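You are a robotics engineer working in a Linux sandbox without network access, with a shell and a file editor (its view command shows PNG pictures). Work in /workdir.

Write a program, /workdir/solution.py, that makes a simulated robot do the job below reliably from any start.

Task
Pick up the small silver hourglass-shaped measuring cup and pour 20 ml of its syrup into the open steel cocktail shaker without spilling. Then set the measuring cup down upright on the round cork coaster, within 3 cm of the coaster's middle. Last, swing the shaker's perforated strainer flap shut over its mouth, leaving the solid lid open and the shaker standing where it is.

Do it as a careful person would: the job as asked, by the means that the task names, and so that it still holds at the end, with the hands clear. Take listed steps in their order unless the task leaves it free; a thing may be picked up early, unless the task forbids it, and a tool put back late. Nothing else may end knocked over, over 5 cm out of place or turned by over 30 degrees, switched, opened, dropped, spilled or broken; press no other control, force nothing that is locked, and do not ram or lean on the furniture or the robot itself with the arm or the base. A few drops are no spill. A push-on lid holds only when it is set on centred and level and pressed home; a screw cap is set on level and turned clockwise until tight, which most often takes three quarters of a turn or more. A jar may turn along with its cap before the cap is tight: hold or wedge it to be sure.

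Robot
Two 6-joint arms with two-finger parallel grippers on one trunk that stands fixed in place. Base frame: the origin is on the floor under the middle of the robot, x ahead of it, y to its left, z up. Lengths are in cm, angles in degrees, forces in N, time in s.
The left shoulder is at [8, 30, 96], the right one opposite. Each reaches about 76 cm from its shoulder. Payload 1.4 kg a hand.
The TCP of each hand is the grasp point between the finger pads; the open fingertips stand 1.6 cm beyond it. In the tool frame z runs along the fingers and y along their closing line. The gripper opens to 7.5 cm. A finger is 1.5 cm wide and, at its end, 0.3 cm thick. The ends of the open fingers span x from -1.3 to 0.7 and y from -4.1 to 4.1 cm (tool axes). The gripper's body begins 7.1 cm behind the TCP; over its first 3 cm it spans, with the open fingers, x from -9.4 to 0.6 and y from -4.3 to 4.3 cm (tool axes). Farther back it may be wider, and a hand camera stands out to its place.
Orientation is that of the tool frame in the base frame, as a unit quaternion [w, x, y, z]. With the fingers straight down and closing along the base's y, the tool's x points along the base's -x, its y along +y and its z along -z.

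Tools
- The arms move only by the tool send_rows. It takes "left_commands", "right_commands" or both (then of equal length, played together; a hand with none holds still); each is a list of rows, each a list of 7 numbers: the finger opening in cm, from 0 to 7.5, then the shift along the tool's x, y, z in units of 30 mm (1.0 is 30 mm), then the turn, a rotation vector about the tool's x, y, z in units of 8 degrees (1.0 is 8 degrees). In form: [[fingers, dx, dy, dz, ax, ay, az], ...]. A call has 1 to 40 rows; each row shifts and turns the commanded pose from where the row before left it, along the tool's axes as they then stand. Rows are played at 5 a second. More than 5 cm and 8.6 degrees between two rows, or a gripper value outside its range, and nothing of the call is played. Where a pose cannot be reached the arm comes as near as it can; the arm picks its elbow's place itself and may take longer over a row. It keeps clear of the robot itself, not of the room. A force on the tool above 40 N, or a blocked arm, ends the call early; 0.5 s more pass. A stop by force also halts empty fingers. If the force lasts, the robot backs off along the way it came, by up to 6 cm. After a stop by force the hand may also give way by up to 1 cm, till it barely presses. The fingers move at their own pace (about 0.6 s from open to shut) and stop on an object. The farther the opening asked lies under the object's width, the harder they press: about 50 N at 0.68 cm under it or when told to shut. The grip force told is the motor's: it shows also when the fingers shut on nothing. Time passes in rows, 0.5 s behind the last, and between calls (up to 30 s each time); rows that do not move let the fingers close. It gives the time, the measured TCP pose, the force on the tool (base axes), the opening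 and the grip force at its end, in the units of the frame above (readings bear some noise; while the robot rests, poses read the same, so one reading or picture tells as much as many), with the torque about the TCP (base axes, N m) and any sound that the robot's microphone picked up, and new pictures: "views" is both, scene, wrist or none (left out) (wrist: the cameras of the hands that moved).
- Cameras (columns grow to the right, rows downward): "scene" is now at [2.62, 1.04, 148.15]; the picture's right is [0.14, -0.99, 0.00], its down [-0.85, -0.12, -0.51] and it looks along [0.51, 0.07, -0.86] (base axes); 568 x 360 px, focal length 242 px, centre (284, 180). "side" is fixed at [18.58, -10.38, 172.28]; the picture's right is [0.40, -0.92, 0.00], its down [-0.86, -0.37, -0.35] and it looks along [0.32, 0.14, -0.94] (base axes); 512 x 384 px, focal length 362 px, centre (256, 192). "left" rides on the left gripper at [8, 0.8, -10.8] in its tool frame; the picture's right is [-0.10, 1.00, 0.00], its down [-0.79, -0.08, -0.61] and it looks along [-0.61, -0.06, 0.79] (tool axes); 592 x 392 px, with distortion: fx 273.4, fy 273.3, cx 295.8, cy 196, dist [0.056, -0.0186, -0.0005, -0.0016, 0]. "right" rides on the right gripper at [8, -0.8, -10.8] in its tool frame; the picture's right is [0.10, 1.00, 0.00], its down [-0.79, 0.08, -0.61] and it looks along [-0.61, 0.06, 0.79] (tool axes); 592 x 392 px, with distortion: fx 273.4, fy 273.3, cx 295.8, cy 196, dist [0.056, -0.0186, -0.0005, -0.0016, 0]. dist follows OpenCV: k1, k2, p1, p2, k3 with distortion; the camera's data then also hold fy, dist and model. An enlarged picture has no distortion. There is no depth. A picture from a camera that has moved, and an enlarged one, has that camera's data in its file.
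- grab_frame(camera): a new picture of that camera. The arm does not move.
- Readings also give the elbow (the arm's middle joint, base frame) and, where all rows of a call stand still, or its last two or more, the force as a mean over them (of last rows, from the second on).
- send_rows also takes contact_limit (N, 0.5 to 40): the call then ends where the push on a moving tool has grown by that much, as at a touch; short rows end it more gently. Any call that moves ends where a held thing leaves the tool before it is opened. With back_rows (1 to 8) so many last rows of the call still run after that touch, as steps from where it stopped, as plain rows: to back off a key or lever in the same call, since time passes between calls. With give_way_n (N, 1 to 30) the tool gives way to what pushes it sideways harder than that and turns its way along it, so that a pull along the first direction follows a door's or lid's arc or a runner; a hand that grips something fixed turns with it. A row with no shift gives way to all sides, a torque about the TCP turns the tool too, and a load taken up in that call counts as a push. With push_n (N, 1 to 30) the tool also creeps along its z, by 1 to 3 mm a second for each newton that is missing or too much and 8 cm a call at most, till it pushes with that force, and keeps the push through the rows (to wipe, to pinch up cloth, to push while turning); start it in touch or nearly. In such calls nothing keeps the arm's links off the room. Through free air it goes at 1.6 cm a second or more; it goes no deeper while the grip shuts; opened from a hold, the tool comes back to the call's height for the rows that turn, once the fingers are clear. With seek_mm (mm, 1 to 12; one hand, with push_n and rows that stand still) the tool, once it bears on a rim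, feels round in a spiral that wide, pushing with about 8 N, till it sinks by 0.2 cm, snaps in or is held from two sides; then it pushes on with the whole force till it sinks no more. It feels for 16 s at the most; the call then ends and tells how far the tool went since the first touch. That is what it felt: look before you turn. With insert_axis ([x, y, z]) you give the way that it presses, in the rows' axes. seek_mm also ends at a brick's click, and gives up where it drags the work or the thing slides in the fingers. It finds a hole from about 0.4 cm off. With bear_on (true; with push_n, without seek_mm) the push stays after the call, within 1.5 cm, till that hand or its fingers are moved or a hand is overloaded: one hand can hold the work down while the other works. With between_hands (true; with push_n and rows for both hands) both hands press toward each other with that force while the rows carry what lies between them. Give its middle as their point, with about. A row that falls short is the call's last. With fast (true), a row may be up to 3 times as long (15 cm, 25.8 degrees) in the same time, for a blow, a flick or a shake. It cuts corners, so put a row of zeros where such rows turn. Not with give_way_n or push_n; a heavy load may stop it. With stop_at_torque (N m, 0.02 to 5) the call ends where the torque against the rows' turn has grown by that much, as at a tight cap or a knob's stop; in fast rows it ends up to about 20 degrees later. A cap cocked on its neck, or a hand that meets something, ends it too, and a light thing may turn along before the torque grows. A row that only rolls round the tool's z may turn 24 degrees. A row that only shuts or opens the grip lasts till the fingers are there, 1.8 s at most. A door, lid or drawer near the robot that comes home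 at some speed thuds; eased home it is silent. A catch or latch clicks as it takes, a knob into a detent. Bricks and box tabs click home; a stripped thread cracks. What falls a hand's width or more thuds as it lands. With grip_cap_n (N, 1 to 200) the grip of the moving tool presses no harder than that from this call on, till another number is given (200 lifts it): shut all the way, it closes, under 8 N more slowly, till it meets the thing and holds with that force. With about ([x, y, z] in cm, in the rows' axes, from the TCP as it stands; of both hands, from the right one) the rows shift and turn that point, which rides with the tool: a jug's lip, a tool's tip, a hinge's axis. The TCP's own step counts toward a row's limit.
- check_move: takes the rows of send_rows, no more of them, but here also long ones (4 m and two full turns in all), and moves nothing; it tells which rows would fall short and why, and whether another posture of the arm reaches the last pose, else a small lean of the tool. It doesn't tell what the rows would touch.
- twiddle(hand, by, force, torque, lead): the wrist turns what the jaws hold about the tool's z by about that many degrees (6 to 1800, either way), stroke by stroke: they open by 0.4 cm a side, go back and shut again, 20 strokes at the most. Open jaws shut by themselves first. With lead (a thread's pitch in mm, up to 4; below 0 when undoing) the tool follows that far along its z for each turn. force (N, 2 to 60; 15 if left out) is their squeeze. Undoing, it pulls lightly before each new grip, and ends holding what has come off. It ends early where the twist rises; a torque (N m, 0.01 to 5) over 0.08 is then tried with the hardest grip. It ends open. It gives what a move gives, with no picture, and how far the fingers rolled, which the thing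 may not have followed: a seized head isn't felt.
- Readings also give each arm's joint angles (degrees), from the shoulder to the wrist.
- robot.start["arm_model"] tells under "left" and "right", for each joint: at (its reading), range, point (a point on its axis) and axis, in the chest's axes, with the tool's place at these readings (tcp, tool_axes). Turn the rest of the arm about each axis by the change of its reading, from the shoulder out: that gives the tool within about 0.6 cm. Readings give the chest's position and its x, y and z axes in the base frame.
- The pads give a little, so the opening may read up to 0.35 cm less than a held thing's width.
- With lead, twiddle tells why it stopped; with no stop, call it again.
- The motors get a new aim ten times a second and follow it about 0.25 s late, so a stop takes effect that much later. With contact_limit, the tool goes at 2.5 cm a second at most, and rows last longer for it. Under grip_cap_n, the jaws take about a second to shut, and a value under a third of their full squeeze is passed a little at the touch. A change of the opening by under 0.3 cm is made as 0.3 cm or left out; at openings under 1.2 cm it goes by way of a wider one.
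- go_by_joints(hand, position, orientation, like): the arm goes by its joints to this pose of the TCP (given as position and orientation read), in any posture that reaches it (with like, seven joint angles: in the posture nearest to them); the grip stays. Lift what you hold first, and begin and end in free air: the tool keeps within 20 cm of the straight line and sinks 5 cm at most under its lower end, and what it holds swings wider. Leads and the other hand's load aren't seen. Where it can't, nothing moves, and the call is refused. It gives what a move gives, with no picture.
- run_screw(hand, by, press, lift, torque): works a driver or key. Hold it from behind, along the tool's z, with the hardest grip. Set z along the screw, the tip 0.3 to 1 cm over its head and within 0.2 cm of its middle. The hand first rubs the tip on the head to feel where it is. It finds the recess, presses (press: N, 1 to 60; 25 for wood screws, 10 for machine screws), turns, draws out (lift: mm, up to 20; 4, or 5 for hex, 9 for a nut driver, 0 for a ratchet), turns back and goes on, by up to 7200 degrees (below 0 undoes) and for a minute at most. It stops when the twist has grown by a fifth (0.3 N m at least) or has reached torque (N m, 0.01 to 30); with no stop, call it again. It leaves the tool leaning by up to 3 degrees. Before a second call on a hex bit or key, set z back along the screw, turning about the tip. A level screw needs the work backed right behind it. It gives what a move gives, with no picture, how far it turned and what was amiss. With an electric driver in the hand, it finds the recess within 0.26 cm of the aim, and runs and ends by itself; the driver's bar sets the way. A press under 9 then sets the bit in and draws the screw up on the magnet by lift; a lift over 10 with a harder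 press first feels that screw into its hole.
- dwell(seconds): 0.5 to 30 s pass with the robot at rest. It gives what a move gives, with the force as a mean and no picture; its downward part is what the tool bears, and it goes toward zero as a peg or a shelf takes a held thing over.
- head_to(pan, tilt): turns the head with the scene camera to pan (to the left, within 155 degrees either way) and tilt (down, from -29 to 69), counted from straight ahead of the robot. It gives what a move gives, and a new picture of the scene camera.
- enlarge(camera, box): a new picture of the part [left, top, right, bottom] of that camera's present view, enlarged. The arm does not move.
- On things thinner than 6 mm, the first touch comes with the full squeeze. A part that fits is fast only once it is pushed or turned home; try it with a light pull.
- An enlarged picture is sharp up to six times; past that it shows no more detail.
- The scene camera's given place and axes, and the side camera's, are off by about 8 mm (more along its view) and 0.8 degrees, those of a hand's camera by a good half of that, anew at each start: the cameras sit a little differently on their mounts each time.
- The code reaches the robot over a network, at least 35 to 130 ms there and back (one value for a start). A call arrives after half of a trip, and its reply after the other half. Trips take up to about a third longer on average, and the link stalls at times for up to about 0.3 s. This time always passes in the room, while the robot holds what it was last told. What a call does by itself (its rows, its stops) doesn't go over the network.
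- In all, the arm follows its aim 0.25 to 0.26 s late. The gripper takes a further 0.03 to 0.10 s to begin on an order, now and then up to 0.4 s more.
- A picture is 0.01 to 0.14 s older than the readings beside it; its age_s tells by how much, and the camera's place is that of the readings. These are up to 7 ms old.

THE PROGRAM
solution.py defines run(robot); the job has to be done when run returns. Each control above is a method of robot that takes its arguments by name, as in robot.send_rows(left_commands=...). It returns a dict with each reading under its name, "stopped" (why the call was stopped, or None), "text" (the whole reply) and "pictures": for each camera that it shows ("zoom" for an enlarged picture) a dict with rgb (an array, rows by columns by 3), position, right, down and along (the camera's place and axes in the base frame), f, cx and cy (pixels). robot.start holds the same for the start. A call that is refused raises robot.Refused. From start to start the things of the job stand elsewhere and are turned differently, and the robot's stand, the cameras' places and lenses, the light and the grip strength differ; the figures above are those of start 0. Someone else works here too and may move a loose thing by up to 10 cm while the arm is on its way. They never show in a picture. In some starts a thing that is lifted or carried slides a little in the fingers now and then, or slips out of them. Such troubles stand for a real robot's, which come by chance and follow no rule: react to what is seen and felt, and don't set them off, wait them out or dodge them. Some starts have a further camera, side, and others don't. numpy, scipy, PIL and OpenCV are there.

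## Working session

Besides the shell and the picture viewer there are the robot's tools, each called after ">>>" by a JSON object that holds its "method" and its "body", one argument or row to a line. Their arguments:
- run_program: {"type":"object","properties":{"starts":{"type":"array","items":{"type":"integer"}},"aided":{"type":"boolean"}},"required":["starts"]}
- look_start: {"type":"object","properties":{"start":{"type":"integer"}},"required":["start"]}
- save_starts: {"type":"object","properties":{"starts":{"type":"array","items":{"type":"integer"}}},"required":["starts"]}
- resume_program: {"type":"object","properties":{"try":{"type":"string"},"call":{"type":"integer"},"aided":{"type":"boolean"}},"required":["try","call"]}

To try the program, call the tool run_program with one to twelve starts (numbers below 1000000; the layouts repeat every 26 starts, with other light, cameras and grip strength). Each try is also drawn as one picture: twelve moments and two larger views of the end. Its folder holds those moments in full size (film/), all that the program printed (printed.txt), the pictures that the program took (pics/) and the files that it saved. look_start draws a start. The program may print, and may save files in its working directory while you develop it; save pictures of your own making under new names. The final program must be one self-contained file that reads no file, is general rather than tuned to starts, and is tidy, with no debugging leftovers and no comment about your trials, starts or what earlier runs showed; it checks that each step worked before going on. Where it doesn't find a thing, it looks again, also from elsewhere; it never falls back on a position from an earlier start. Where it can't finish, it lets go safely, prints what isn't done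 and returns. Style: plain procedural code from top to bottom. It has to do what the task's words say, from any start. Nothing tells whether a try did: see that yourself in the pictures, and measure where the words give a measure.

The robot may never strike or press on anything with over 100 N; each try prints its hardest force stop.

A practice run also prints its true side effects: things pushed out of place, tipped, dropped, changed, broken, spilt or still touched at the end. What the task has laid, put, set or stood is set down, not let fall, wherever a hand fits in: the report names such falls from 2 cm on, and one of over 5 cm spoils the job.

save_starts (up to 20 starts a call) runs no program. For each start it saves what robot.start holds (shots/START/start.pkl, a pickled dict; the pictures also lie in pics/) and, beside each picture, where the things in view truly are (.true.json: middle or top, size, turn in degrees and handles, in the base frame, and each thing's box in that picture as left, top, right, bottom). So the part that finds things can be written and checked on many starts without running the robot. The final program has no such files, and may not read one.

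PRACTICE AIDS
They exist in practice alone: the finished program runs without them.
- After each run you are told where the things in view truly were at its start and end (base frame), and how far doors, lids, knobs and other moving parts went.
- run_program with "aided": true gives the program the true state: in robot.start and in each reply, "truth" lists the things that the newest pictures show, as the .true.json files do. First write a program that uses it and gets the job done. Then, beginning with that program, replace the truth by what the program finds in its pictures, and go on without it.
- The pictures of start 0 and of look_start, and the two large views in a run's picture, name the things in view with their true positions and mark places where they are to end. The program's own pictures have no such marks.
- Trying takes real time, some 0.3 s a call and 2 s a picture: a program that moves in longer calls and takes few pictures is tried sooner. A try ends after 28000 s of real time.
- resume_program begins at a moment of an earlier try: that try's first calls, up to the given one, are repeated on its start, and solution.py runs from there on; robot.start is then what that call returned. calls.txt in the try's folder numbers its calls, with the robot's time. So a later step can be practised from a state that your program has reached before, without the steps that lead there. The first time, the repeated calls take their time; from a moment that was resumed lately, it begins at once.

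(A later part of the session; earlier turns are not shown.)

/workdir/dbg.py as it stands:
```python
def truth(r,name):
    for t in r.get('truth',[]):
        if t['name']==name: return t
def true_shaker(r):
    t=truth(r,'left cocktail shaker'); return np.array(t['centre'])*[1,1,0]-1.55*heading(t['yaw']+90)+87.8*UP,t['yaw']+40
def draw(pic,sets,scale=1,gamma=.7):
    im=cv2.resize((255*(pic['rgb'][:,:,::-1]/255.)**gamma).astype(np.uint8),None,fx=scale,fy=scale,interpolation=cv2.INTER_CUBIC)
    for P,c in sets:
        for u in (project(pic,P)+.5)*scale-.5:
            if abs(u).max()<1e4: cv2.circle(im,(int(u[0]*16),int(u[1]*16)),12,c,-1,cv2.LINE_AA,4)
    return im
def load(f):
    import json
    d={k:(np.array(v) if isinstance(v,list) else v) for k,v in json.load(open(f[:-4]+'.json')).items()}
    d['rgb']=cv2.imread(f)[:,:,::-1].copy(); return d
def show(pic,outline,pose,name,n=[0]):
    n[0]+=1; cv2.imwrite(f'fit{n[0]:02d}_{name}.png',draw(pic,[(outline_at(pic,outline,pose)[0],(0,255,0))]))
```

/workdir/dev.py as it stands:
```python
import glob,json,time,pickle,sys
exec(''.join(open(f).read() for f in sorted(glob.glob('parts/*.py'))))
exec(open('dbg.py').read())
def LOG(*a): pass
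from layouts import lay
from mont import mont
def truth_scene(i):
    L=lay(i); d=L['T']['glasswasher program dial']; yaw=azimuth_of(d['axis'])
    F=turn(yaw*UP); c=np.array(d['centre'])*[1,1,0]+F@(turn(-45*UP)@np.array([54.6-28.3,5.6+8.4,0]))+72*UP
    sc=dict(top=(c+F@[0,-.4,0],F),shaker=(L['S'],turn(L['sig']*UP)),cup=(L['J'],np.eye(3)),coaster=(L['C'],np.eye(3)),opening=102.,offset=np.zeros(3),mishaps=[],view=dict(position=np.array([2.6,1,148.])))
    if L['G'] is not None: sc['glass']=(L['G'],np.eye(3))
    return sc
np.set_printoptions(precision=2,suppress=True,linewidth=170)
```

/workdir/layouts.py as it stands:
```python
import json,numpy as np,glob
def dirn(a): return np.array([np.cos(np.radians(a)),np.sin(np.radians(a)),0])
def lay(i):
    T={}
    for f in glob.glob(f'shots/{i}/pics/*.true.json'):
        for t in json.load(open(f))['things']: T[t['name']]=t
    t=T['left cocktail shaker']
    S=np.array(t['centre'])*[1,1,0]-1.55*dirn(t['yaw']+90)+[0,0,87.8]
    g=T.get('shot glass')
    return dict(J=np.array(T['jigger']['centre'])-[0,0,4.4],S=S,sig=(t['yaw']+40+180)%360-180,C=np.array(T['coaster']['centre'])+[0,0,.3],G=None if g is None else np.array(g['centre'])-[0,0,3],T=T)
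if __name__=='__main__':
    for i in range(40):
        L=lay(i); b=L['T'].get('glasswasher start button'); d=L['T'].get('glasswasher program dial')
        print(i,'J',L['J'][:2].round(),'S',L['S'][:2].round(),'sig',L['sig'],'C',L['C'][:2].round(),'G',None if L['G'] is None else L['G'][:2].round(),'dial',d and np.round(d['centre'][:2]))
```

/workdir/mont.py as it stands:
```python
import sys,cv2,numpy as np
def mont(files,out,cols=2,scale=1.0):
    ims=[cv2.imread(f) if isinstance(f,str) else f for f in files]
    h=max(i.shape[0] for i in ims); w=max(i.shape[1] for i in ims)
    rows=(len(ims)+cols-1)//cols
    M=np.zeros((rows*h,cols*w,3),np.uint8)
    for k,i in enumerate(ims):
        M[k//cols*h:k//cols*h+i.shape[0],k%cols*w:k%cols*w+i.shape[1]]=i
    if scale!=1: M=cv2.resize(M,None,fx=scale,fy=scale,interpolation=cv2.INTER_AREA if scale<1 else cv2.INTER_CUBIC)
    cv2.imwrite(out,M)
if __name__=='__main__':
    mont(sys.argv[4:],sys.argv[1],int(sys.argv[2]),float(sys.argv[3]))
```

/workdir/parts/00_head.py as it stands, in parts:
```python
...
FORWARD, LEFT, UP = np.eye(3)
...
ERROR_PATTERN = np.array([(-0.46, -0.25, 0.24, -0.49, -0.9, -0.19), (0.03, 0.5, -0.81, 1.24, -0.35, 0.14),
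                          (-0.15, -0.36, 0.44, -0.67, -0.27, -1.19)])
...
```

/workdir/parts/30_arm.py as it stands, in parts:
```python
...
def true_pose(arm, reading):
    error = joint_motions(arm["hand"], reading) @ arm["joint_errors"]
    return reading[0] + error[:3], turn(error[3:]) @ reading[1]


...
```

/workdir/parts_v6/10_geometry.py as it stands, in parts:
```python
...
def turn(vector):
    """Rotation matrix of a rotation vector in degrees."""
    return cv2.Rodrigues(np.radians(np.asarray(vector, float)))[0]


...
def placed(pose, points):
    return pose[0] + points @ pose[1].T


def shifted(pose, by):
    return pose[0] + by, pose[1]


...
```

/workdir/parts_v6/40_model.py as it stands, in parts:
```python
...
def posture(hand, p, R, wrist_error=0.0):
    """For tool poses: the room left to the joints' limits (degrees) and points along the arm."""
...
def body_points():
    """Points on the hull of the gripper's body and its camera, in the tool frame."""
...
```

```bash
cd /workdir; grep -v "true cup\| survey " runs/037_start18/log.txt | awk '$1>=60' | grep -v " rows l [1-5] " | cut -c1-200 | head -50
```

```text
63 rows r 15 [35.1  8.6 84.6] lag [-0.   0.2 -0.4] lead [0.2 0.6 0.4] F [ 1.6  3.7 -1.9] w 7.45 ff 0.00 q [ 53.  27.   0. 113.  -6.  87.  -9.] 
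63 route 1.00 3 [ 30. -35.  96.] z[ 0.44  0.37 -0.82]
68 rows r 22 [ 29.7 -35.   95.8] lag [-0.3  0.  -0.2] lead [0. 0. 0.] F [-1.5  2.6 -2.3] w 7.45 ff 0.10 q [-23. -18.   0. 125.  56.  62. -63.] 
68 waist left 0.51 -70
68 route 0.85 3 [34.9  22.44 79.8 ] z[ 0.3  -0.82 -0.48]
72 rows l 13 [35.1 22.6 79.9] lag [0.2 0.2 0.1] lead [0. 0. 0.] F [0.3 2.3 2.1] w 7.51 ff 0.00 q [ -8.  17.   0. 149.  -8.  32. -66.] 
72 sight cup [-0.44  0.04 -1.15] 0.62 lean [ 1.87 -4.12] #14
78 rows l 8 [36.1 17.9 77.1] lag [-0.1  0.   0.2] lead [0. 0. 0.] F [-2.   1.   2.2] w 7.51 ff 0.00 q [  2.  26.   0. 151. -34.  36. -48.] 
78 sight cup [ 0.1  -0.3  -0.17] 0.62 lean [ 1.67 -2.85] #15
80 rows l 7 [37.7 13.5 76.1] lag [-0.1 -0.   0.2] lead [0. 0. 0.] F [-0.2  1.5  0.1] w 7.51 ff 0.00 q [  9.  36.   0. 150. -58.  37. -33.] 
80 sight cup [ 0.16 -0.06 -0.11] 0.58 lean [ 0.73 -2.96] #16
82 rows l 7 [37.7 13.6 73.5] lag [-0.1  0.   0.2] lead [0. 0. 0.] F [-0.9  1.3  3.3] w 7.51 ff 0.00 q [  9.  44.   0. 149. -65.  37. -33.] 
87 rows l 8 [37.9 13.6 73.3] lag [-0.   0.1  0.2] lead [ 0.1 -0.  -0.2] F [-0.4  0.3  1.8] w 3.57 ff 41.30 q [  9.  45.   0. 148. -66.  37. -33.] 
88 rows l 6 [37.8 13.5 74.9] lag [-0.2  0.1 -0.4] lead [ 0.1 -0.  -0.2] F [ 0.5  0.7 -4.7] w 3.57 ff 41.10 q [  9.  40.   0. 150. -62.  37. -33.] 
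89 grip [ 2.75 -0.13 -0.36] z[-0.93  0.01 -0.37] 0.67 lean [ 0.76 -1.44] #17
89 route 0.65 4 [32.59 -0.52 86.24] z[ 0.3  -0.88 -0.37]
95 rows l 21 [32.5 -0.4 86.1] lag [-0.1  0.1 -0.1] lead [0. 0. 0.] F [0.3 0.5 1.3] w 3.71 ff 49.80 q [ 39.  13.   0. 152. -52.  61. -10.] 
95 grip [ 3.19 -0.01  0.65] z[-0.94 -0.   -0.33] 0.58 lean [ 0.52 -2.61] #18
95 sight shaker [ 0.1  -0.66  0.58] 0.60 lean [-0.48 -1.65] #19
95 pour 0.81 [-51.33  75.    12.    11.    10.     9.     8.     8.     9.  ]
95 route 0.47 4 [41.53 -4.56 93.84] z[ 0.59 -0.73 -0.35]
103 rows l 16 [41.5 -4.4 93.7] lag [-0.1  0.1 -0.2] lead [0. 0. 0.] F [0.6 0.4 1.6] w 3.71 ff 49.80 q [ 42.  12.   0. 129. -33.  82.  -2.] 
103 grip [ 3.54  0.07 -0.29] z[-0.94 -0.01 -0.34] 0.69 lean [-0.29 -2.69] #20
106 rows l 9 [41.5 -7.4 93.2] lag [-0.4  0.2 -0.4] lead [0. 0. 0.] F [-3.   1.9 -0.8] w 3.71 ff 49.30 q [ 42.  18.   0. 119. -24.  76.  14.] 
106 grip [ 3.58  0.12 -0.29] z[-0.94 -0.02 -0.34] 0.63 lean [15.55  4.66] #21
106 sight shaker [0.25 0.22 0.26] 0.61 lean [-0.57 -1.78] #22
110 tilt 18.00 18.28
114 rows l 18 [40.6 -8.1 93.8] lag [-0.4  0.1 -0.3] lead [ 0.3 -0.2  0.4] F [ 0.9 -0.9  0.8] w 3.71 ff 48.40 q [ 38.  21.   0. 114. -18.  63.  31.] 
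114 grip [ 3.56  0.14 -0.31] z[-0.94 -0.02 -0.33] 0.70 lean [33.9  12.83] #23
114 sight shaker [-0.06  0.06 -0.04] 0.63 lean [-0.44 -1.75] #24
117 tilt 40 40.16
121 rows l 18 [40.  -8.3 94.7] lag [-0.3  0.2 -0.3] lead [ 0.3 -0.2  0.4] F [-4.4  2.  -0.3] w 3.71 ff 47.60 q [ 35.  24.   0. 111. -18.  52.  49.] 
121 grip [ 3.56  0.1  -0.32] z[-0.95 -0.01 -0.31] 0.66 lean [46.78 18.38] #25
121 sight shaker [ 0.14 -0.06 -0.16] 0.66 lean [-0.67 -1.71] #26
124 tilt 62.15 61.95
127 rows l 9 [40.  -8.3 95. ] lag [-0.2  0.1 -0.3] lead [ 0.2 -0.   0.1] F [-3.9  1.8 -0.7] w 3.67 ff 47.40 q [ 34.  25.   0. 112. -21.  50.  56.] 
127 grip [ 3.55  0.11 -0.35] z[-0.95 -0.01 -0.32] 0.71 lean [48.55 20.99] #27
127 sight shaker [-0.02 -0.01 -0.01] 0.64 lean [-0.41 -1.69] #28
130 tilt 68.65 68.60
135 rows l 20 [40.1 -8.4 95.5] lag [-0.1 -0.  -0.1] lead [ 0.2 -0.   0.1] F [-1.2  1.6  0.7] w 3.67 ff 47.00 q [ 34.  25.   0. 111. -21.  49.  57.] 
135 grip [ 3.6   0.11 -0.41] z[-0.95 -0.01 -0.31] 0.71 lean [49.11 21.05] #29
135 tilt 70.15 69.96
141 rows l 23 [42.5 -5.2 93.1] lag [-0.1  0.  -0.9] lead [ 0.2 -0.   0.1] F [ 3.8 -2.5 -0.7] w 3.67 ff 47.30 q [ 42.  16.   0. 127. -35.  82.   0.] 
141 edge 2.95 [ 48.06 -16.78  71.7 ]
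141 route -0.23 3 [ 50.1  -16.53  81.9 ] z[ 0.92  0.16 -0.36]
141 TROUBLE the left hand has no clear way
141 edge 2.95 [ 48.06 -16.78  71.7 ]
141 route -0.33 3 [ 50.1  -16.53  81.9 ] z[ 0.92  0.16 -0.36]
141 TROUBLE the left hand has no clear way
141 edge 2.95 [ 48.06 -16.78  71.7 ]
```

```bash
cd /workdir; grep -v "true cup\| survey " runs/037_start5/log.txt | grep -v " rows l [1-5] " | sed 's/left hand out of reach, approached as far as the arm can//' | cut -c1-230 | head -48
```

```text
4 rows l 12 [30.2 35.  96.1] lag [ 0.2 -0.   0.1] lead [0. 0. 0.] F [ 0.1 -1.8 -1.6] w 7.50 ff 0.00 q [-24. -17.   0. 125.  55.  60. -59.] 
6 rows r 12 [ 30.2 -35.3  95.9] lag [ 0.2 -0.3 -0.1] lead [0. 0. 0.] F [2.2 0.2 0.6] w 7.50 ff 0.00 q [-25. -17.   0. 126.  54.  59. -60.] 
6 calibrate2 left [-2.98  4.54  4.02] [1.96 1.93 0.96] 0.60 lean [-4.63 -2.82] #1
6 calibrate2 right [ 0.67 -0.42 -3.33] [0.12 0.91 0.15] 0.57 lean [0.4  0.68] #2
6 level 7.90 0.72 0.81 lean [ 0.28 -0.19] #3
6 level 7.89 0.68 0.79 lean [ 0.36 -0.23] #4
6 level 7.89 0.69 0.78 lean [ 0.4  -0.23] #5
6 content 25.50 {}
6 edge 1.44 [42.19 -1.69 72.  ]
6 carry right 0.35 3 2.20 90 90
6 route 1.00 3 [34.96 -6.06 81.1 ] z[-0.    0.69 -0.72]
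20 rows r 16 [35.3 -5.9 81.7] lag [0.3 0.1 0.6] lead [0. 0. 0.] F [ 0.5 -0.1  2.1] w 7.50 ff 0.10 q [ 28.  22.   0. 124.  10.  52. -56.] 
20 sight cup [-1.09 -1.25  0.41] 0.67 lean [ 0.79 -1.69] #6
26 rows r 7 [34.3 -3.2 79.6] lag [ 0.3 -0.2  0.2] lead [0. 0. 0.] F [-0.3 -0.2  1.8] w 7.50 ff 0.00 q [ 31.  27.   0. 128.  -5.  49. -51.] 
26 rows r 2 [34.1 -3.2 79.4] lag [ 0.4 -0.3  0.2] lead [-0.2  0.2 -0.1] F [-1.4 -1.4  0.5] w 7.50 ff 0.10 q [ 31.  27.   0. 128.  -5.  48. -50.] 
26 sight cup [-0.1   0.01 -0.03] 0.67 lean [ 1.01 -0.2 ] #7
29 rows r 7 [33.6  1.8 79.3] lag [-0.1 -0.   0.5] lead [-0.2  0.2 -0.1] F [ 1.7 -0.5 -0.3] w 7.50 ff 0.00 q [ 37.  32.   0. 125. -13.  49. -42.] 
30 rows r 2 [33.6  1.6 78.9] lag [-0.3 -0.1  0.3] lead [ 0.   0.  -0.4] F [-1.9 -1.6  2. ] w 7.50 ff 0.10 q [ 37.  32.   0. 125. -14.  49. -42.] 
30 sight cup [ 0.14 -0.12 -0.01] 0.70 lean [ 1.21 -0.05] #8
32 rows r 7 [33.7  1.5 76.3] lag [-0.3 -0.1  0.2] lead [ 0.   0.  -0.4] F [-2.5 -1.   1.6] w 7.50 ff 0.00 q [ 36.  37.   0. 125. -18.  49. -42.] 
33 rows r 2 [34.1  1.6 76.4] lag [-0.1 -0.1  0.2] lead [ 0.2  0.1 -0.2] F [-2.9 -1.2  1.2] w 7.50 ff 0.00 q [ 36.  38.   0. 124. -17.  49. -43.] 
36 rows r 8 [34.1  1.6 76.4] lag [-0.1 -0.1  0.2] lead [ 0.2  0.1 -0.2] F [-0.9 -1.1  2.2] w 3.82 ff 41.50 q [ 36.  38.   0. 124. -18.  49. -43.] 
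38 rows r 6 [33.7  1.3 77.5] lag [-0.5 -0.4 -1. ] lead [ 0.2  0.1 -0.2] F [-1.7  1.1 -3.1] w 3.82 ff 41.20 q [ 36.  35.   0. 124. -13.  49. -43.] 
39 rows r 3 [34.   1.5 78.5] lag [-0.5 -0.4 -0.9] lead [0.5 0.3 0.7] F [-0.3  0.  -3.3] w 3.82 ff 41.70 q [ 36.  33.   0. 124. -12.  49. -43.] 
39 grip [3.6  0.05 1.83] z[-0.82  0.01 -0.58] 0.73 lean [0.95 1.99] #9
42 rows r 9 [39.2  0.2 79.3] lag [-0.2 -0.2 -0. ] lead [0.5 0.3 0.7] F [-3.5  0.2  0.6] w 3.82 ff 41.10 q [ 30.  37.   0. 115.  -5.  45. -48.] 
43 rows r 3 [38.9  0.1 78.7] lag [-0.2 -0.2 -0. ] lead [0.3 0.2 0.2] F [-1.9 -1.3  1. ] w 3.82 ff 41.50 q [ 30.  38.   0. 115.  -5.  44. -48.] 
43 grip [3.59 0.04 1.82] z[-0.81  0.01 -0.58] 0.68 lean [ 1.18 -0.04] #10
45 rows r 7 [41.4 -2.5 78.7] lag [-0.2 -0.2  0. ] lead [0.3 0.2 0.2] F [-4.4  0.6  0.7] w 3.82 ff 40.90 q [ 25.  39.   0. 111.   2.  42. -54.] 
45 grip [3.57 0.05 1.8 ] z[-0.82  0.01 -0.58] 0.72 lean [0.95 0.14] #11
47 rows r 3 [41.3 -2.5 78.2] lag [-0.3 -0.3 -0.1] lead [0.3 0.2 0.2] F [-3.8 -1.1  1.1] w 3.82 ff 41.80 q [ 25.  40.   0. 111.   2.  42. -54.] 
48 rows r 2 [41.3 -2.5 77.9] lag [-0.3 -0.3 -0.1] lead [0.3 0.2 0.2] F [-3.7 -0.7  1.3] w 3.82 ff 41.60 q [ 25.  41.   0. 110.   2.  42. -54.] 
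49 rows r 2 [41.4 -2.5 77.7] lag [-0.2 -0.2 -0. ] lead [0.3 0.2 0.2] F [-3.6 -1.1  2. ] w 3.82 ff 41.10 q [ 25.  41.   0. 110.   1.  42. -54.] 
50 rows r 2 [41.5 -2.4 77.4] lag [-0.1 -0.2 -0. ] lead [0.3 0.2 0.2] F [-1.6 -0.4 -0.5] w 3.82 ff 41.40 q [ 25.  42.   0. 110.   0.  42. -54.] 
51 rows r 2 [41.5 -2.4 77.1] lag [-0.1 -0.2 -0. ] lead [0.3 0.2 0.2] F [-2.5 -0.5  1.3] w 3.82 ff 41.30 q [ 25.  42.   0. 110.  -0.  42. -54.] 
52 rows r 2 [41.5 -2.4 76.7] lag [-0.1 -0.1 -0.1] lead [0.3 0.2 0.2] F [-2.7 -0.5  1. ] w 3.82 ff 41.40 q [ 25.  43.   0. 110.  -1.  42. -54.] 
53 rows r 2 [41.6 -2.3 76.6] lag [-0.  -0.1  0.1] lead [0.3 0.2 0.2] F [-0.8  0.6  1.2] w 3.82 ff 41.10 q [ 25.  43.   0. 110.  -2.  42. -54.] 
54 rows r 2 [41.6 -2.3 76.4] lag [ 0.  -0.1  0.2] lead [0.3 0.2 0.2] F [-2.  -0.8  2.6] w 3.82 ff 41.10 q [ 25.  44.   0. 110.  -2.  42. -54.] 
55 rows r 2 [41.7 -2.2 76.4] lag [0.1 0.  0.5] lead [0.3 0.2 0.2] F [-2.4  0.2  3.5] w 3.82 ff 41.00 q [ 25.  44.   0. 110.  -3.  42. -54.] 
56 rows r 2 [41.8 -2.1 76.4] lag [0.2 0.1 0.8] lead [0.3 0.2 0.2] F [-2.7 -0.8  3.3] w 3.82 ff 41.60 q [ 25.  44.   0. 110.  -3.  41. -54.] 
56 pressed [1.88 1.56 1.35 1.06 0.73 0.41 0.26 0.1  0.1  0.09]
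57 rows r 2 [41.8 -2.1 76.4] lag [0.2 0.2 0.3] lead [0.3 0.2 0.2] F [-2.5 -0.8  0.5] w 3.82 ff 41.50 q [ 25.  44.   0. 110.  -3.  41. -54.] 
58 rows r 4 [41.8 -2.1 76.4] lag [0.2 0.1 0.3] lead [0.3 0.2 0.2] F [-0.8  0.1  1.6] w 7.50 ff 0.00 q [ 25.  44.   0. 110.  -3.  41. -54.] 
62 rows r 14 [ 41.8 -10.6  81. ] lag [-0.4  0.2 -0.6] lead [0.3 0.2 0.2] F [-0.6 -0.4 -3. ] w 7.50 ff 0.00 q [ 16.  34.   0. 107.  27.  45. -71.] 
62 route 0.98 1 [ 30. -35.  96.] z[ 0.44  0.37 -0.82]
65 rows r 14 [ 30.1 -34.7  95.3] lag [ 0.1  0.3 -0.7] lead [0. 0. 0.] F [ 0.7  1.8 -2.2] w 7.50 ff 0.10 q [-24. -16.   0. 125.  56.  58. -63.] 
65 waist left 0.24 30
65 route 0.41 4 [34.87 -6.3  79.67] z[ 0.76  0.44 -0.48]
```

```bash
cd /workdir; grep -v "true cup\| survey " runs/037_start5/log.txt | awk '$1>=66' | sed 's/left hand out of reach, approached as far as the arm can//' | cut -c1-330 | head -14; cat sm.py | head -30;  python3 sm.py 037
```

```text
73 rows l 26 [35.  -6.6 80.2] lag [ 0.1 -0.3  0.5] lead [0. 0. 0.] F [-0.6  0.8  1.8] w 7.50 ff 0.10 q [ 68.  57.   0.  71.  59. 150. 100.] 
73 sight cup [-0.43  0.18  0.14] 0.63 lean [ 2.11 -3.66] #12
78 rows l 7 [38.2 -4.6 78.1] lag [-0.3 -0.3  0.3] lead [0. 0. 0.] F [-0.7  2.2  1.1] w 7.50 ff 0.00 q [ 64.  63.   0.  68.  58. 154.  96.] 
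79 rows l 2 [38.6 -4.2 77.9] lag [-0.2 -0.3  0.4] lead [ 0.3  0.3 -0.3] F [-1.5  2.7  2.2] w 7.50 ff 0.10 q [ 64.  63.   0.  69.  56. 155.  94.] 
79 sight cup [ 0.06 -0.01 -0.1 ] 0.60 lean [ 3.03 -3.16] #13
81 rows l 7 [42.5 -1.7 76.1] lag [-0.3 -0.1 -0.8] lead [ 0.3  0.3 -0.3] F [ 1.1 -7.1 -2.3] w 7.50 ff 0.00 q [ 59.  63.   0.  76.  38. 159.  81.] 
82 rows l 3 [42.6 -1.7 76.9] lag [-0.2  0.1 -0.9] lead [0.3 0.1 0.6] F [ 0.5 -4.3 -2.8] w 7.50 ff 0.10 q [ 59.  61.   0.  77.  38. 159.  81.] 
82 sight cup [-0.11 -0.19 -0.11] 0.55 lean [ 3.09 -3.13] #14
84 rows l 7 [42.5 -1.9 75.4] lag [-0.1 -0.1  0.3] lead [0.3 0.1 0.6] F [-1.4  4.   2. ] w 7.50 ff 0.10 q [ 59.  63.   0.  76.  37. 159.  82.] 
86 rows l 3 [42.3 -1.9 74.7] lag [-0.1 -0.   0.2] lead [ 0.1  0.1 -0.1] F [-0.2  3.2  1.5] w 7.50 ff 0.00 q [ 59.  64.   0.  76.  37. 159.  82.] 
89 rows l 8 [42.5 -2.  74.7] lag [ 0.  -0.1  0.2] lead [ 0.1  0.1 -0.1] F [-0.8  4.7  0.9] w 3.54 ff 41.90 q [ 59.  65.   0.  75.  37. 159.  82.] 
91 rows l 6 [42.3 -1.7 75.5] lag [-0.2  0.3 -1.2] lead [ 0.1  0.1 -0.1] F [ 0.6 -2.7 -2.6] w 3.54 ff 42.00 q [ 59.  64.   0.  76.  39. 159.  82.] 
92 rows l 3 [42.4 -1.7 76.4] lag [-0.2  0.6 -1.3] lead [ 0.2 -0.2  0.9] F [ 0.2 -1.3 -3.3] w 3.54 ff 42.20 q [ 59.  62.   0.  75.  40. 159.  82.] 
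93 rows l 2 [42.5 -1.9 76.7] lag [-0.2  0.6 -1.3] lead [ 0.2 -0.5  1.2] F [ 0.3 -0.1 -1.9] w 3.54 ff 41.70 q [ 59.  62.   0.  75.  40. 159.  82.] 
import glob,re,sys
for d in sorted(glob.glob('runs/%s_*'%sys.argv[1])):
    L=open(d+'/log.txt').read().split('\n')
    g=lambda k:[l for l in L if l.split()[1:2]==[k]]
    c=[l.split()[2] for l in g('content')]
    try: p='%.1f'%(float(c[0])-float(c[-1]))
    except: p='?'
    gl=[l for l in g('survey') if 'glass' in l and float(l.split()[-1])>.5]
    print(d[5:],'poured',p,c,'carry',[''.join(l.split()[2][0]+l.split()[3]+'/'+l.split()[5]) for l in g('carry')],'push',[l.split()[2][0]+l.split()[3] for l in g('push')],'open',[l.split()[2] for l in g('opening')],'glass',len(gl),'reach',sum('out of reach' in l for l in L),'|',*[l for l in g('TROUBLE')])
037_start12 poured 20.1 ['24.93', '6.65', '4.87'] carry ['r0.64/2.20', 'r1.77/2.20'] push ['l0.09'] open ['101.00', '0'] glass 15 reach 0 |
037_start16 poured 19.6 ['24.84', '5.19'] carry ['r0.79/2.20', 'l1.14/2.20'] push ['l3.74'] open ['102.00', '0.00'] glass 9 reach 0 |
037_start18 poured 0.0 ['24.38'] carry ['r0.75/2.20'] push [] open [] glass 6 reach 0 | 141 TROUBLE the left hand has no clear way 141 TROUBLE the left hand has no clear way 141 TROUBLE the left hand has no clear way 141 TROUBLE the left hand has no clear way 141 TROUBLE the left hand has no clear way 141 TROUBLE the left hand has no clear way 141 TROUBLE the left hand has no clear way 141 TROUBLE the left hand has no clear way 141 TROUBLE the left hand has no clear way 141 TROUBLE the left hand has no clear way 141 TROUBLE the left hand has no clear way 141 TROUBLE the left hand has no clear way 141 TROUBLE the left hand has no clear way 141 TROUBLE the left hand has no clear way 141 TROUBLE the left hand has no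 clear way 141 TROUBLE the left hand has no clear way 141 TROUBLE the left hand has no clear way 141 TROUBLE the left hand has no clear way 141 TROUBLE the left hand has no clear way 141 TROUBLE the left hand has no clear way 141 TROUBLE the left hand has no clear way 141 TROUBLE the left hand has no clear way 141 TROUBLE the left hand has no clear way 141 TROUBLE the left hand has no clear way
037_start4004 poured 20.2 ['26.03', '5.84'] carry ['l1.12/2.20', 'r1.86/2.20'] push ['l0.09'] open ['102.00', '0.00'] glass 13 reach 0 |
037_start4454 poured 21.2 ['25.21', '4.06'] carry ['r1.54/2.20'] push ['l2.75'] open ['102.00', '1.00'] glass 9 reach 0 |
037_start5 poured 0.0 ['25.50'] carry ['r0.35/2.20'] push [] open [] glass 1 reach 24 | 180 TROUBLE the left arm didn't get through: it fell short 181 TROUBLE the left arm didn't get through: it fell short 182 TROUBLE the left arm didn't get through: it fell short 182 TROUBLE the left arm didn't get through: it fell short 183 TROUBLE the left arm didn't get through: it fell short 184 TROUBLE the left arm didn't get through: it fell short 185 TROUBLE the left arm didn't get through: it fell short 186 TROUBLE the left arm didn't get through: it fell short 186 TROUBLE the left arm didn't get through: it fell short 187 TROUBLE the left arm didn't get through: it fell short 188 TROUBLE the left arm didn't get through: it fell short 189 TROUBLE the left arm didn't get through: it fell short 190 TROUBLE the left arm didn't get through: it fell short 191 TROUBLE the left arm didn't get through: it fell short 192 TROUBLE the left arm didn't get through: it fell short 192 TROUBLE the left arm didn't get through: it fell short 193 TROUBLE the left arm didn't get through: it fell short 194 TROUBLE the left arm didn't get through: it fell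 short 195 TROUBLE the left arm didn't get through: it fell short 196 TROUBLE the left arm didn't get through: it fell short 196 TROUBLE the left arm didn't get through: it fell short 197 TROUBLE the left arm didn't get through: it fell short 198 TROUBLE the left arm didn't get through: it fell short 199 TROUBLE the left arm didn't get through: it fell short
037_start7 poured 20.6 ['24.98', '4.34'] carry ['l0.94/2.20', 'r0.57/2.20'] push ['r0.09'] open ['102.00', '1.00'] glass 10 reach 0 |
037_start8 poured 20.7 ['24.88', '4.15'] carry ['r1.54/2.20', 'r0.26/2.20'] push ['l2.90'] open ['103.00', '0.00'] glass 11 reach 0 |
```

```bash
cd /workdir; sed -i "s/\*\[l for l in g('TROUBLE')\])/*[l.replace('TROUBLE ','')[:60] for l in g('TROUBLE')][:5],len(g('TROUBLE')))/" sm.py; grep -v "true cup\| survey " runs/037_start5/log.txt | awk '$1>=145 && $1<=182' | sed 's/left hand out of reach, approached as far as the arm can//' | cut -c1-380 | head -24; python3 -c "
import pickle
s=pickle.load(open('shots/5/start.pkl','rb'))
for j in s['arm_model']['left']['joints'] if 'joints' in s['arm_model']['left'] else s['arm_model']['left'].items(): print(j)
" | cut -c1-250
```

```text
147 rows l 20 [44.9  7.9 99.3] lag [-0.3  0.  -1. ] lead [ 0.2 -0.   1. ] F [-2.1 -1.6 -1. ] w 3.52 ff 40.90 q [ 22.   3.   0. 149. -58.  82.  65.] 
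147 grip [ 2.82 -0.   -0.62] z[-0.94 -0.01 -0.35] 0.69 lean [ 9.27 52.34] #27
147 tilt 68.05 68.17
152 rows l 21 [44.1 12.7 94.9] lag [ 0.  -0.  -0.3] lead [ 0.2 -0.   1. ] F [ 2.5 -0.8 -0.5] w 3.52 ff 41.00 q [ 32.  -4.   0. 145. -34. 109.   5.] 
152 edge 1.57 [43.8  -5.49 71.78]
152 route 0.73 4 [45.65 -5.2  81.15] z[ 0.79  0.49 -0.37]
158 rows l 20 [45.7 -5.5 81.7] lag [ 0.  -0.3  0.5] lead [0. 0. 0.] F [0.5 1.3 1.8] w 3.52 ff 40.40 q [ 58.  66.   0.  54.  52. 157.  78.] 
158 grip [ 2.85 -0.01 -0.63] z[-0.94 -0.01 -0.34] 0.71 lean [ 4.52 -1.72] #28
162 rows l 8 [45.4 -5.1 76.2] lag [ 0.  -0.2  0.2] lead [0. 0. 0.] F [ 0.2 -1.6  0.2] w 3.52 ff 40.00 q [ 58.  71.   0.  57.  44. 158.  78.] 
163 rows l 2 [45.4 -5.  76. ] lag [ 0.  -0.2  0.2] lead [-0.   0.1 -0.2] F [-0.9  4.8  1.4] w 3.52 ff 41.00 q [ 58.  71.   0.  58.  44. 159.  78.] 
164 rows l 2 [45.3 -4.9 75.7] lag [ 0.  -0.2  0.2] lead [-0.   0.1 -0.2] F [0.2 1.8 1.2] w 3.52 ff 40.50 q [ 58.  72.   0.  58.  44. 159.  78.] 
165 rows l 2 [45.3 -4.9 75.4] lag [ 0.  -0.2  0.2] lead [-0.   0.1 -0.2] F [-1.7  3.8  1.3] w 3.52 ff 40.50 q [ 58.  72.   0.  58.  43. 159.  78.] 
166 rows l 2 [45.4 -4.9 75.2] lag [ 0.  -0.1  0.2] lead [-0.   0.1 -0.2] F [-0.7  3.1  0.9] w 3.52 ff 40.50 q [ 58.  72.   0.  58.  43. 159.  78.] 
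167 rows l 2 [45.3 -4.8 74.7] lag [-0.1  0.   0.1] lead [-0.   0.1 -0.2] F [-1.5  5.4  1.8] w 3.52 ff 40.60 q [ 58.  73.   0.  58.  43. 159.  78.] 
168 rows l 2 [45.3 -4.9 74.7] lag [ 0.  -0.1  0.4] lead [-0.   0.1 -0.2] F [-3.1  8.8  3.4] w 3.52 ff 40.70 q [ 58.  73.   0.  57.  43. 159.  78.] 
169 rows l 2 [45.4 -4.9 74.7] lag [ 0.  -0.1  0.7] lead [-0.   0.1 -0.2] F [-1.8  5.   2.9] w 3.52 ff 41.10 q [ 58.  73.   0.  58.  42. 160.  78.] 
170 rows l 2 [45.4 -4.9 74.7] lag [ 0.1 -0.2  1. ] lead [-0.   0.1 -0.2] F [-2.3  5.9  4.1] w 3.52 ff 40.30 q [ 58.  73.   0.  57.  42. 160.  78.] 
170 pressed [1.8  1.5  1.22 0.97 0.49 0.49 0.5  0.5 ]
171 rows l 2 [45.4 -4.9 74.7] lag [ 0.1 -0.1  0.3] lead [-0.   0.1 -0.2] F [-1.   6.2  1.7] w 3.52 ff 40.40 q [ 58.  73.   0.  57.  42. 160.  78.] 
173 rows l 4 [45.4 -4.9 74.7] lag [ 0.1 -0.1  0.3] lead [-0.   0.1 -0.2] F [-1.   2.8  1.8] w 7.50 ff 0.00 q [ 58.  73.   0.  57.  43. 160.  78.] 
176 rows l 14 [38.1 -9.4 80.2] lag [0.2 0.1 0.5] lead [-0.   0.1 -0.2] F [-1.6  7.2  1.3] w 7.50 ff 0.10 q [ 66.  76.   0.  35.  79. 151.  97.] 
176 route 4.95 3 [30. 35. 96.] z[ 0.44 -0.37 -0.82]
180 rows l 23 [26.6 20.8 93.6] lag [ -3.4 -14.2  -2.4] lead [0. 0. 0.] F [ 1.6 -2.   0.9] w 7.50 ff 0.20 q [ 35. -43.   0. 152.  26. 106.   6.]  : row 15 (row 15: the arm would meet the robot's body; short by 2.2 cm and 4.0 degrees)
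180 TROUBLE the left arm didn't get through: it fell short
('at', [-0.25, 26.64, 0.0, 93.3, 59.92, 89.56, -0.32])
('range', [[-148.0, 173.0], [-88.0, 118.0], [0.0, 0.0], [2.0, 175.0], [-88.0, 88.0], [2.0, 178.0], [-118.0, 118.0]])
('point', [[6.0, 30.0, -4.09], [8.0, 30.01, 0.0], [8.0, 30.01, 0.0], [19.84, 30.06, 23.6], [44.06, 30.16, 16.57], [48.03, 30.18, 9.18], [44.09, 30.14, 5.64]])
('axis', [[0.0, 0.0, -1.0], [-0.0044, 1.0, 0.0], [0.0, 0.0, 0.0], [-0.0044, 1.0, 0.0], [-0.0044, 1.0, 0.0], [1.0, 0.0044, 0.0025], [-0.0026, 0.0076, 1.0]])
('slides', [False, False, False, False, False, False, False])
('tcp', [39.72, 30.04, -7.47])
('tool_axes', [[-1.0, 0.0012, -0.0026], [0.0012, 1.0, -0.0076], [0.0026, -0.0076, -1.0]])
```

```bash
cd /workdir; cat > t79.py <<'E'
from dev import *
s=pickle.load(open('shots/5/start.pkl','rb')); M=s['arm_model']['left']
def fk(q):
    pose=np.array(M['tcp']),np.array(M['tool_axes']).T
    for k in range(6,-1,-1):
        if k==2: continue
        R=turn(np.array(M['axis'][k])*(q[k]-M['at'][k])); p=np.array(M['point'][k]); pose=p+R@(pose[0]-p),R@pose[1]
    return shifted(pose,96*UP)
twist=np.array([-2.98,4.54,4.02]); err=twist@ERROR_PATTERN; print(err)
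arm=dict(hand='left',joint_errors=err)
for q in [66,76,0,35,79,151,97],[68,57,0,71,59,150,100],[58,73,0,57,43,160,78],[35,-43,0,152,26,106,6]:
    r=fk(q); t=true_pose(arm,r); print(r[0],t[0],posture('left',r[0][None],r[1][None])[0],posture('left',t[0][None],t[1][None],err[3])[0])
print(placed(r,body_points()[-8:]).round(0))
E
python3 t79.py; grep -l check_move *.py runs/*/calls.txt | head
```

```text
[ 0.9   1.57 -2.62  4.4   0.01 -3.58]
[ 37.62 -10.47  80.12] [38.02 -9.4  80.03] [-7.03] [-7.06]
[34.4  -7.64 80.61] [34.91 -6.93 80.53] [13.03] [10.22]
[45.06 -5.8  75.45] [45.44 -4.93 75.09] [9.98] [10.02]
[26.92 20.4  93.29] [26.5  20.81 93.42] [11.67] [14.25]
[[13. 23. 95.]
 [11. 23. 97.]
 [15. 27. 95.]
 [13. 27. 97.]
 [12. 24. 93.]
 [10. 24. 95.]
 [13. 27. 93.]
 [11. 28. 95.]]
```

```bash
cd /workdir; cat >> t79.py <<'E'
print('---')
for q in [24,54,0,142,-88,34,-14],[0,54,0,100,-88,90,0],[0,30,0,60,88,90,0],[0,30,0,60,0,90,0],[0,60,0,15,0,90,0],[0,20,0,170,-30,90,0],[0,20,0,160,-30,90,0],[0,30,0,60,0,10,0],[0,30,0,60,0,170,0],[0,30,0,60,0,90,116]:
    r=fk(q); print(q,r[0],posture('left',r[0][None],r[1][None])[0])
E
python3 t79.py | sed -n '/---/,$p'; grep -h " rows " runs/0[23][0379]*/log.txt | python3 -c "
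import sys,re,numpy as np
Q=np.array([re.search(r' q \[(.*?)\]',l).group(1).split() for l in sys.stdin],float); print(np.percentile(Q,[0,.1,1,99,99.9,100],axis=0).round())"
```

```text
---
[24, 54, 0, 142, -88, 34, -14] [35.14  2.58 76.82] [11.68]
[0, 54, 0, 100, -88, 90, 0] [69.23 30.   97.88] [11.61]
[0, 30, 0, 60, 88, 90, 0] [ 42.14  30.   100.69] [-15.77]
[0, 30, 0, 60, 0, 90, 0] [ 69.73  30.   120.46] [27.51]
[0, 60, 0, 15, 0, 90, 0] [ 77.33  30.   123.3 ] [-1.58]
[0, 20, 0, 170, -30, 90, 0] [22.77 30.   71.56] [-6.42]
[0, 20, 0, 160, -30, 90, 0] [31.23 30.   73.3 ] [3.57]
[0, 30, 0, 60, 0, 10, 0] [ 55.99  13.62 120.46] [-0.09]
[0, 30, 0, 60, 0, 170, 0] [ 55.99  46.37 120.46] [-0.11]
[0, 30, 0, 60, 0, 90, 116] [ 69.73  26.05 126.8 ] [-2.]
[[ -33.  -43.    0.   13.  -88.   19. -108.]
 [ -26.  -43.    0.   17.  -88.   20. -105.]
 [ -24.  -20.    0.   36.  -82.   25.  -96.]
 [  61.   76.    0.  153.   60.  157.   89.]
 [  70.   83.    0.  161.   64.  160.  103.]
 [  72.   84.    0.  166.   79.  163.  107.]]
```

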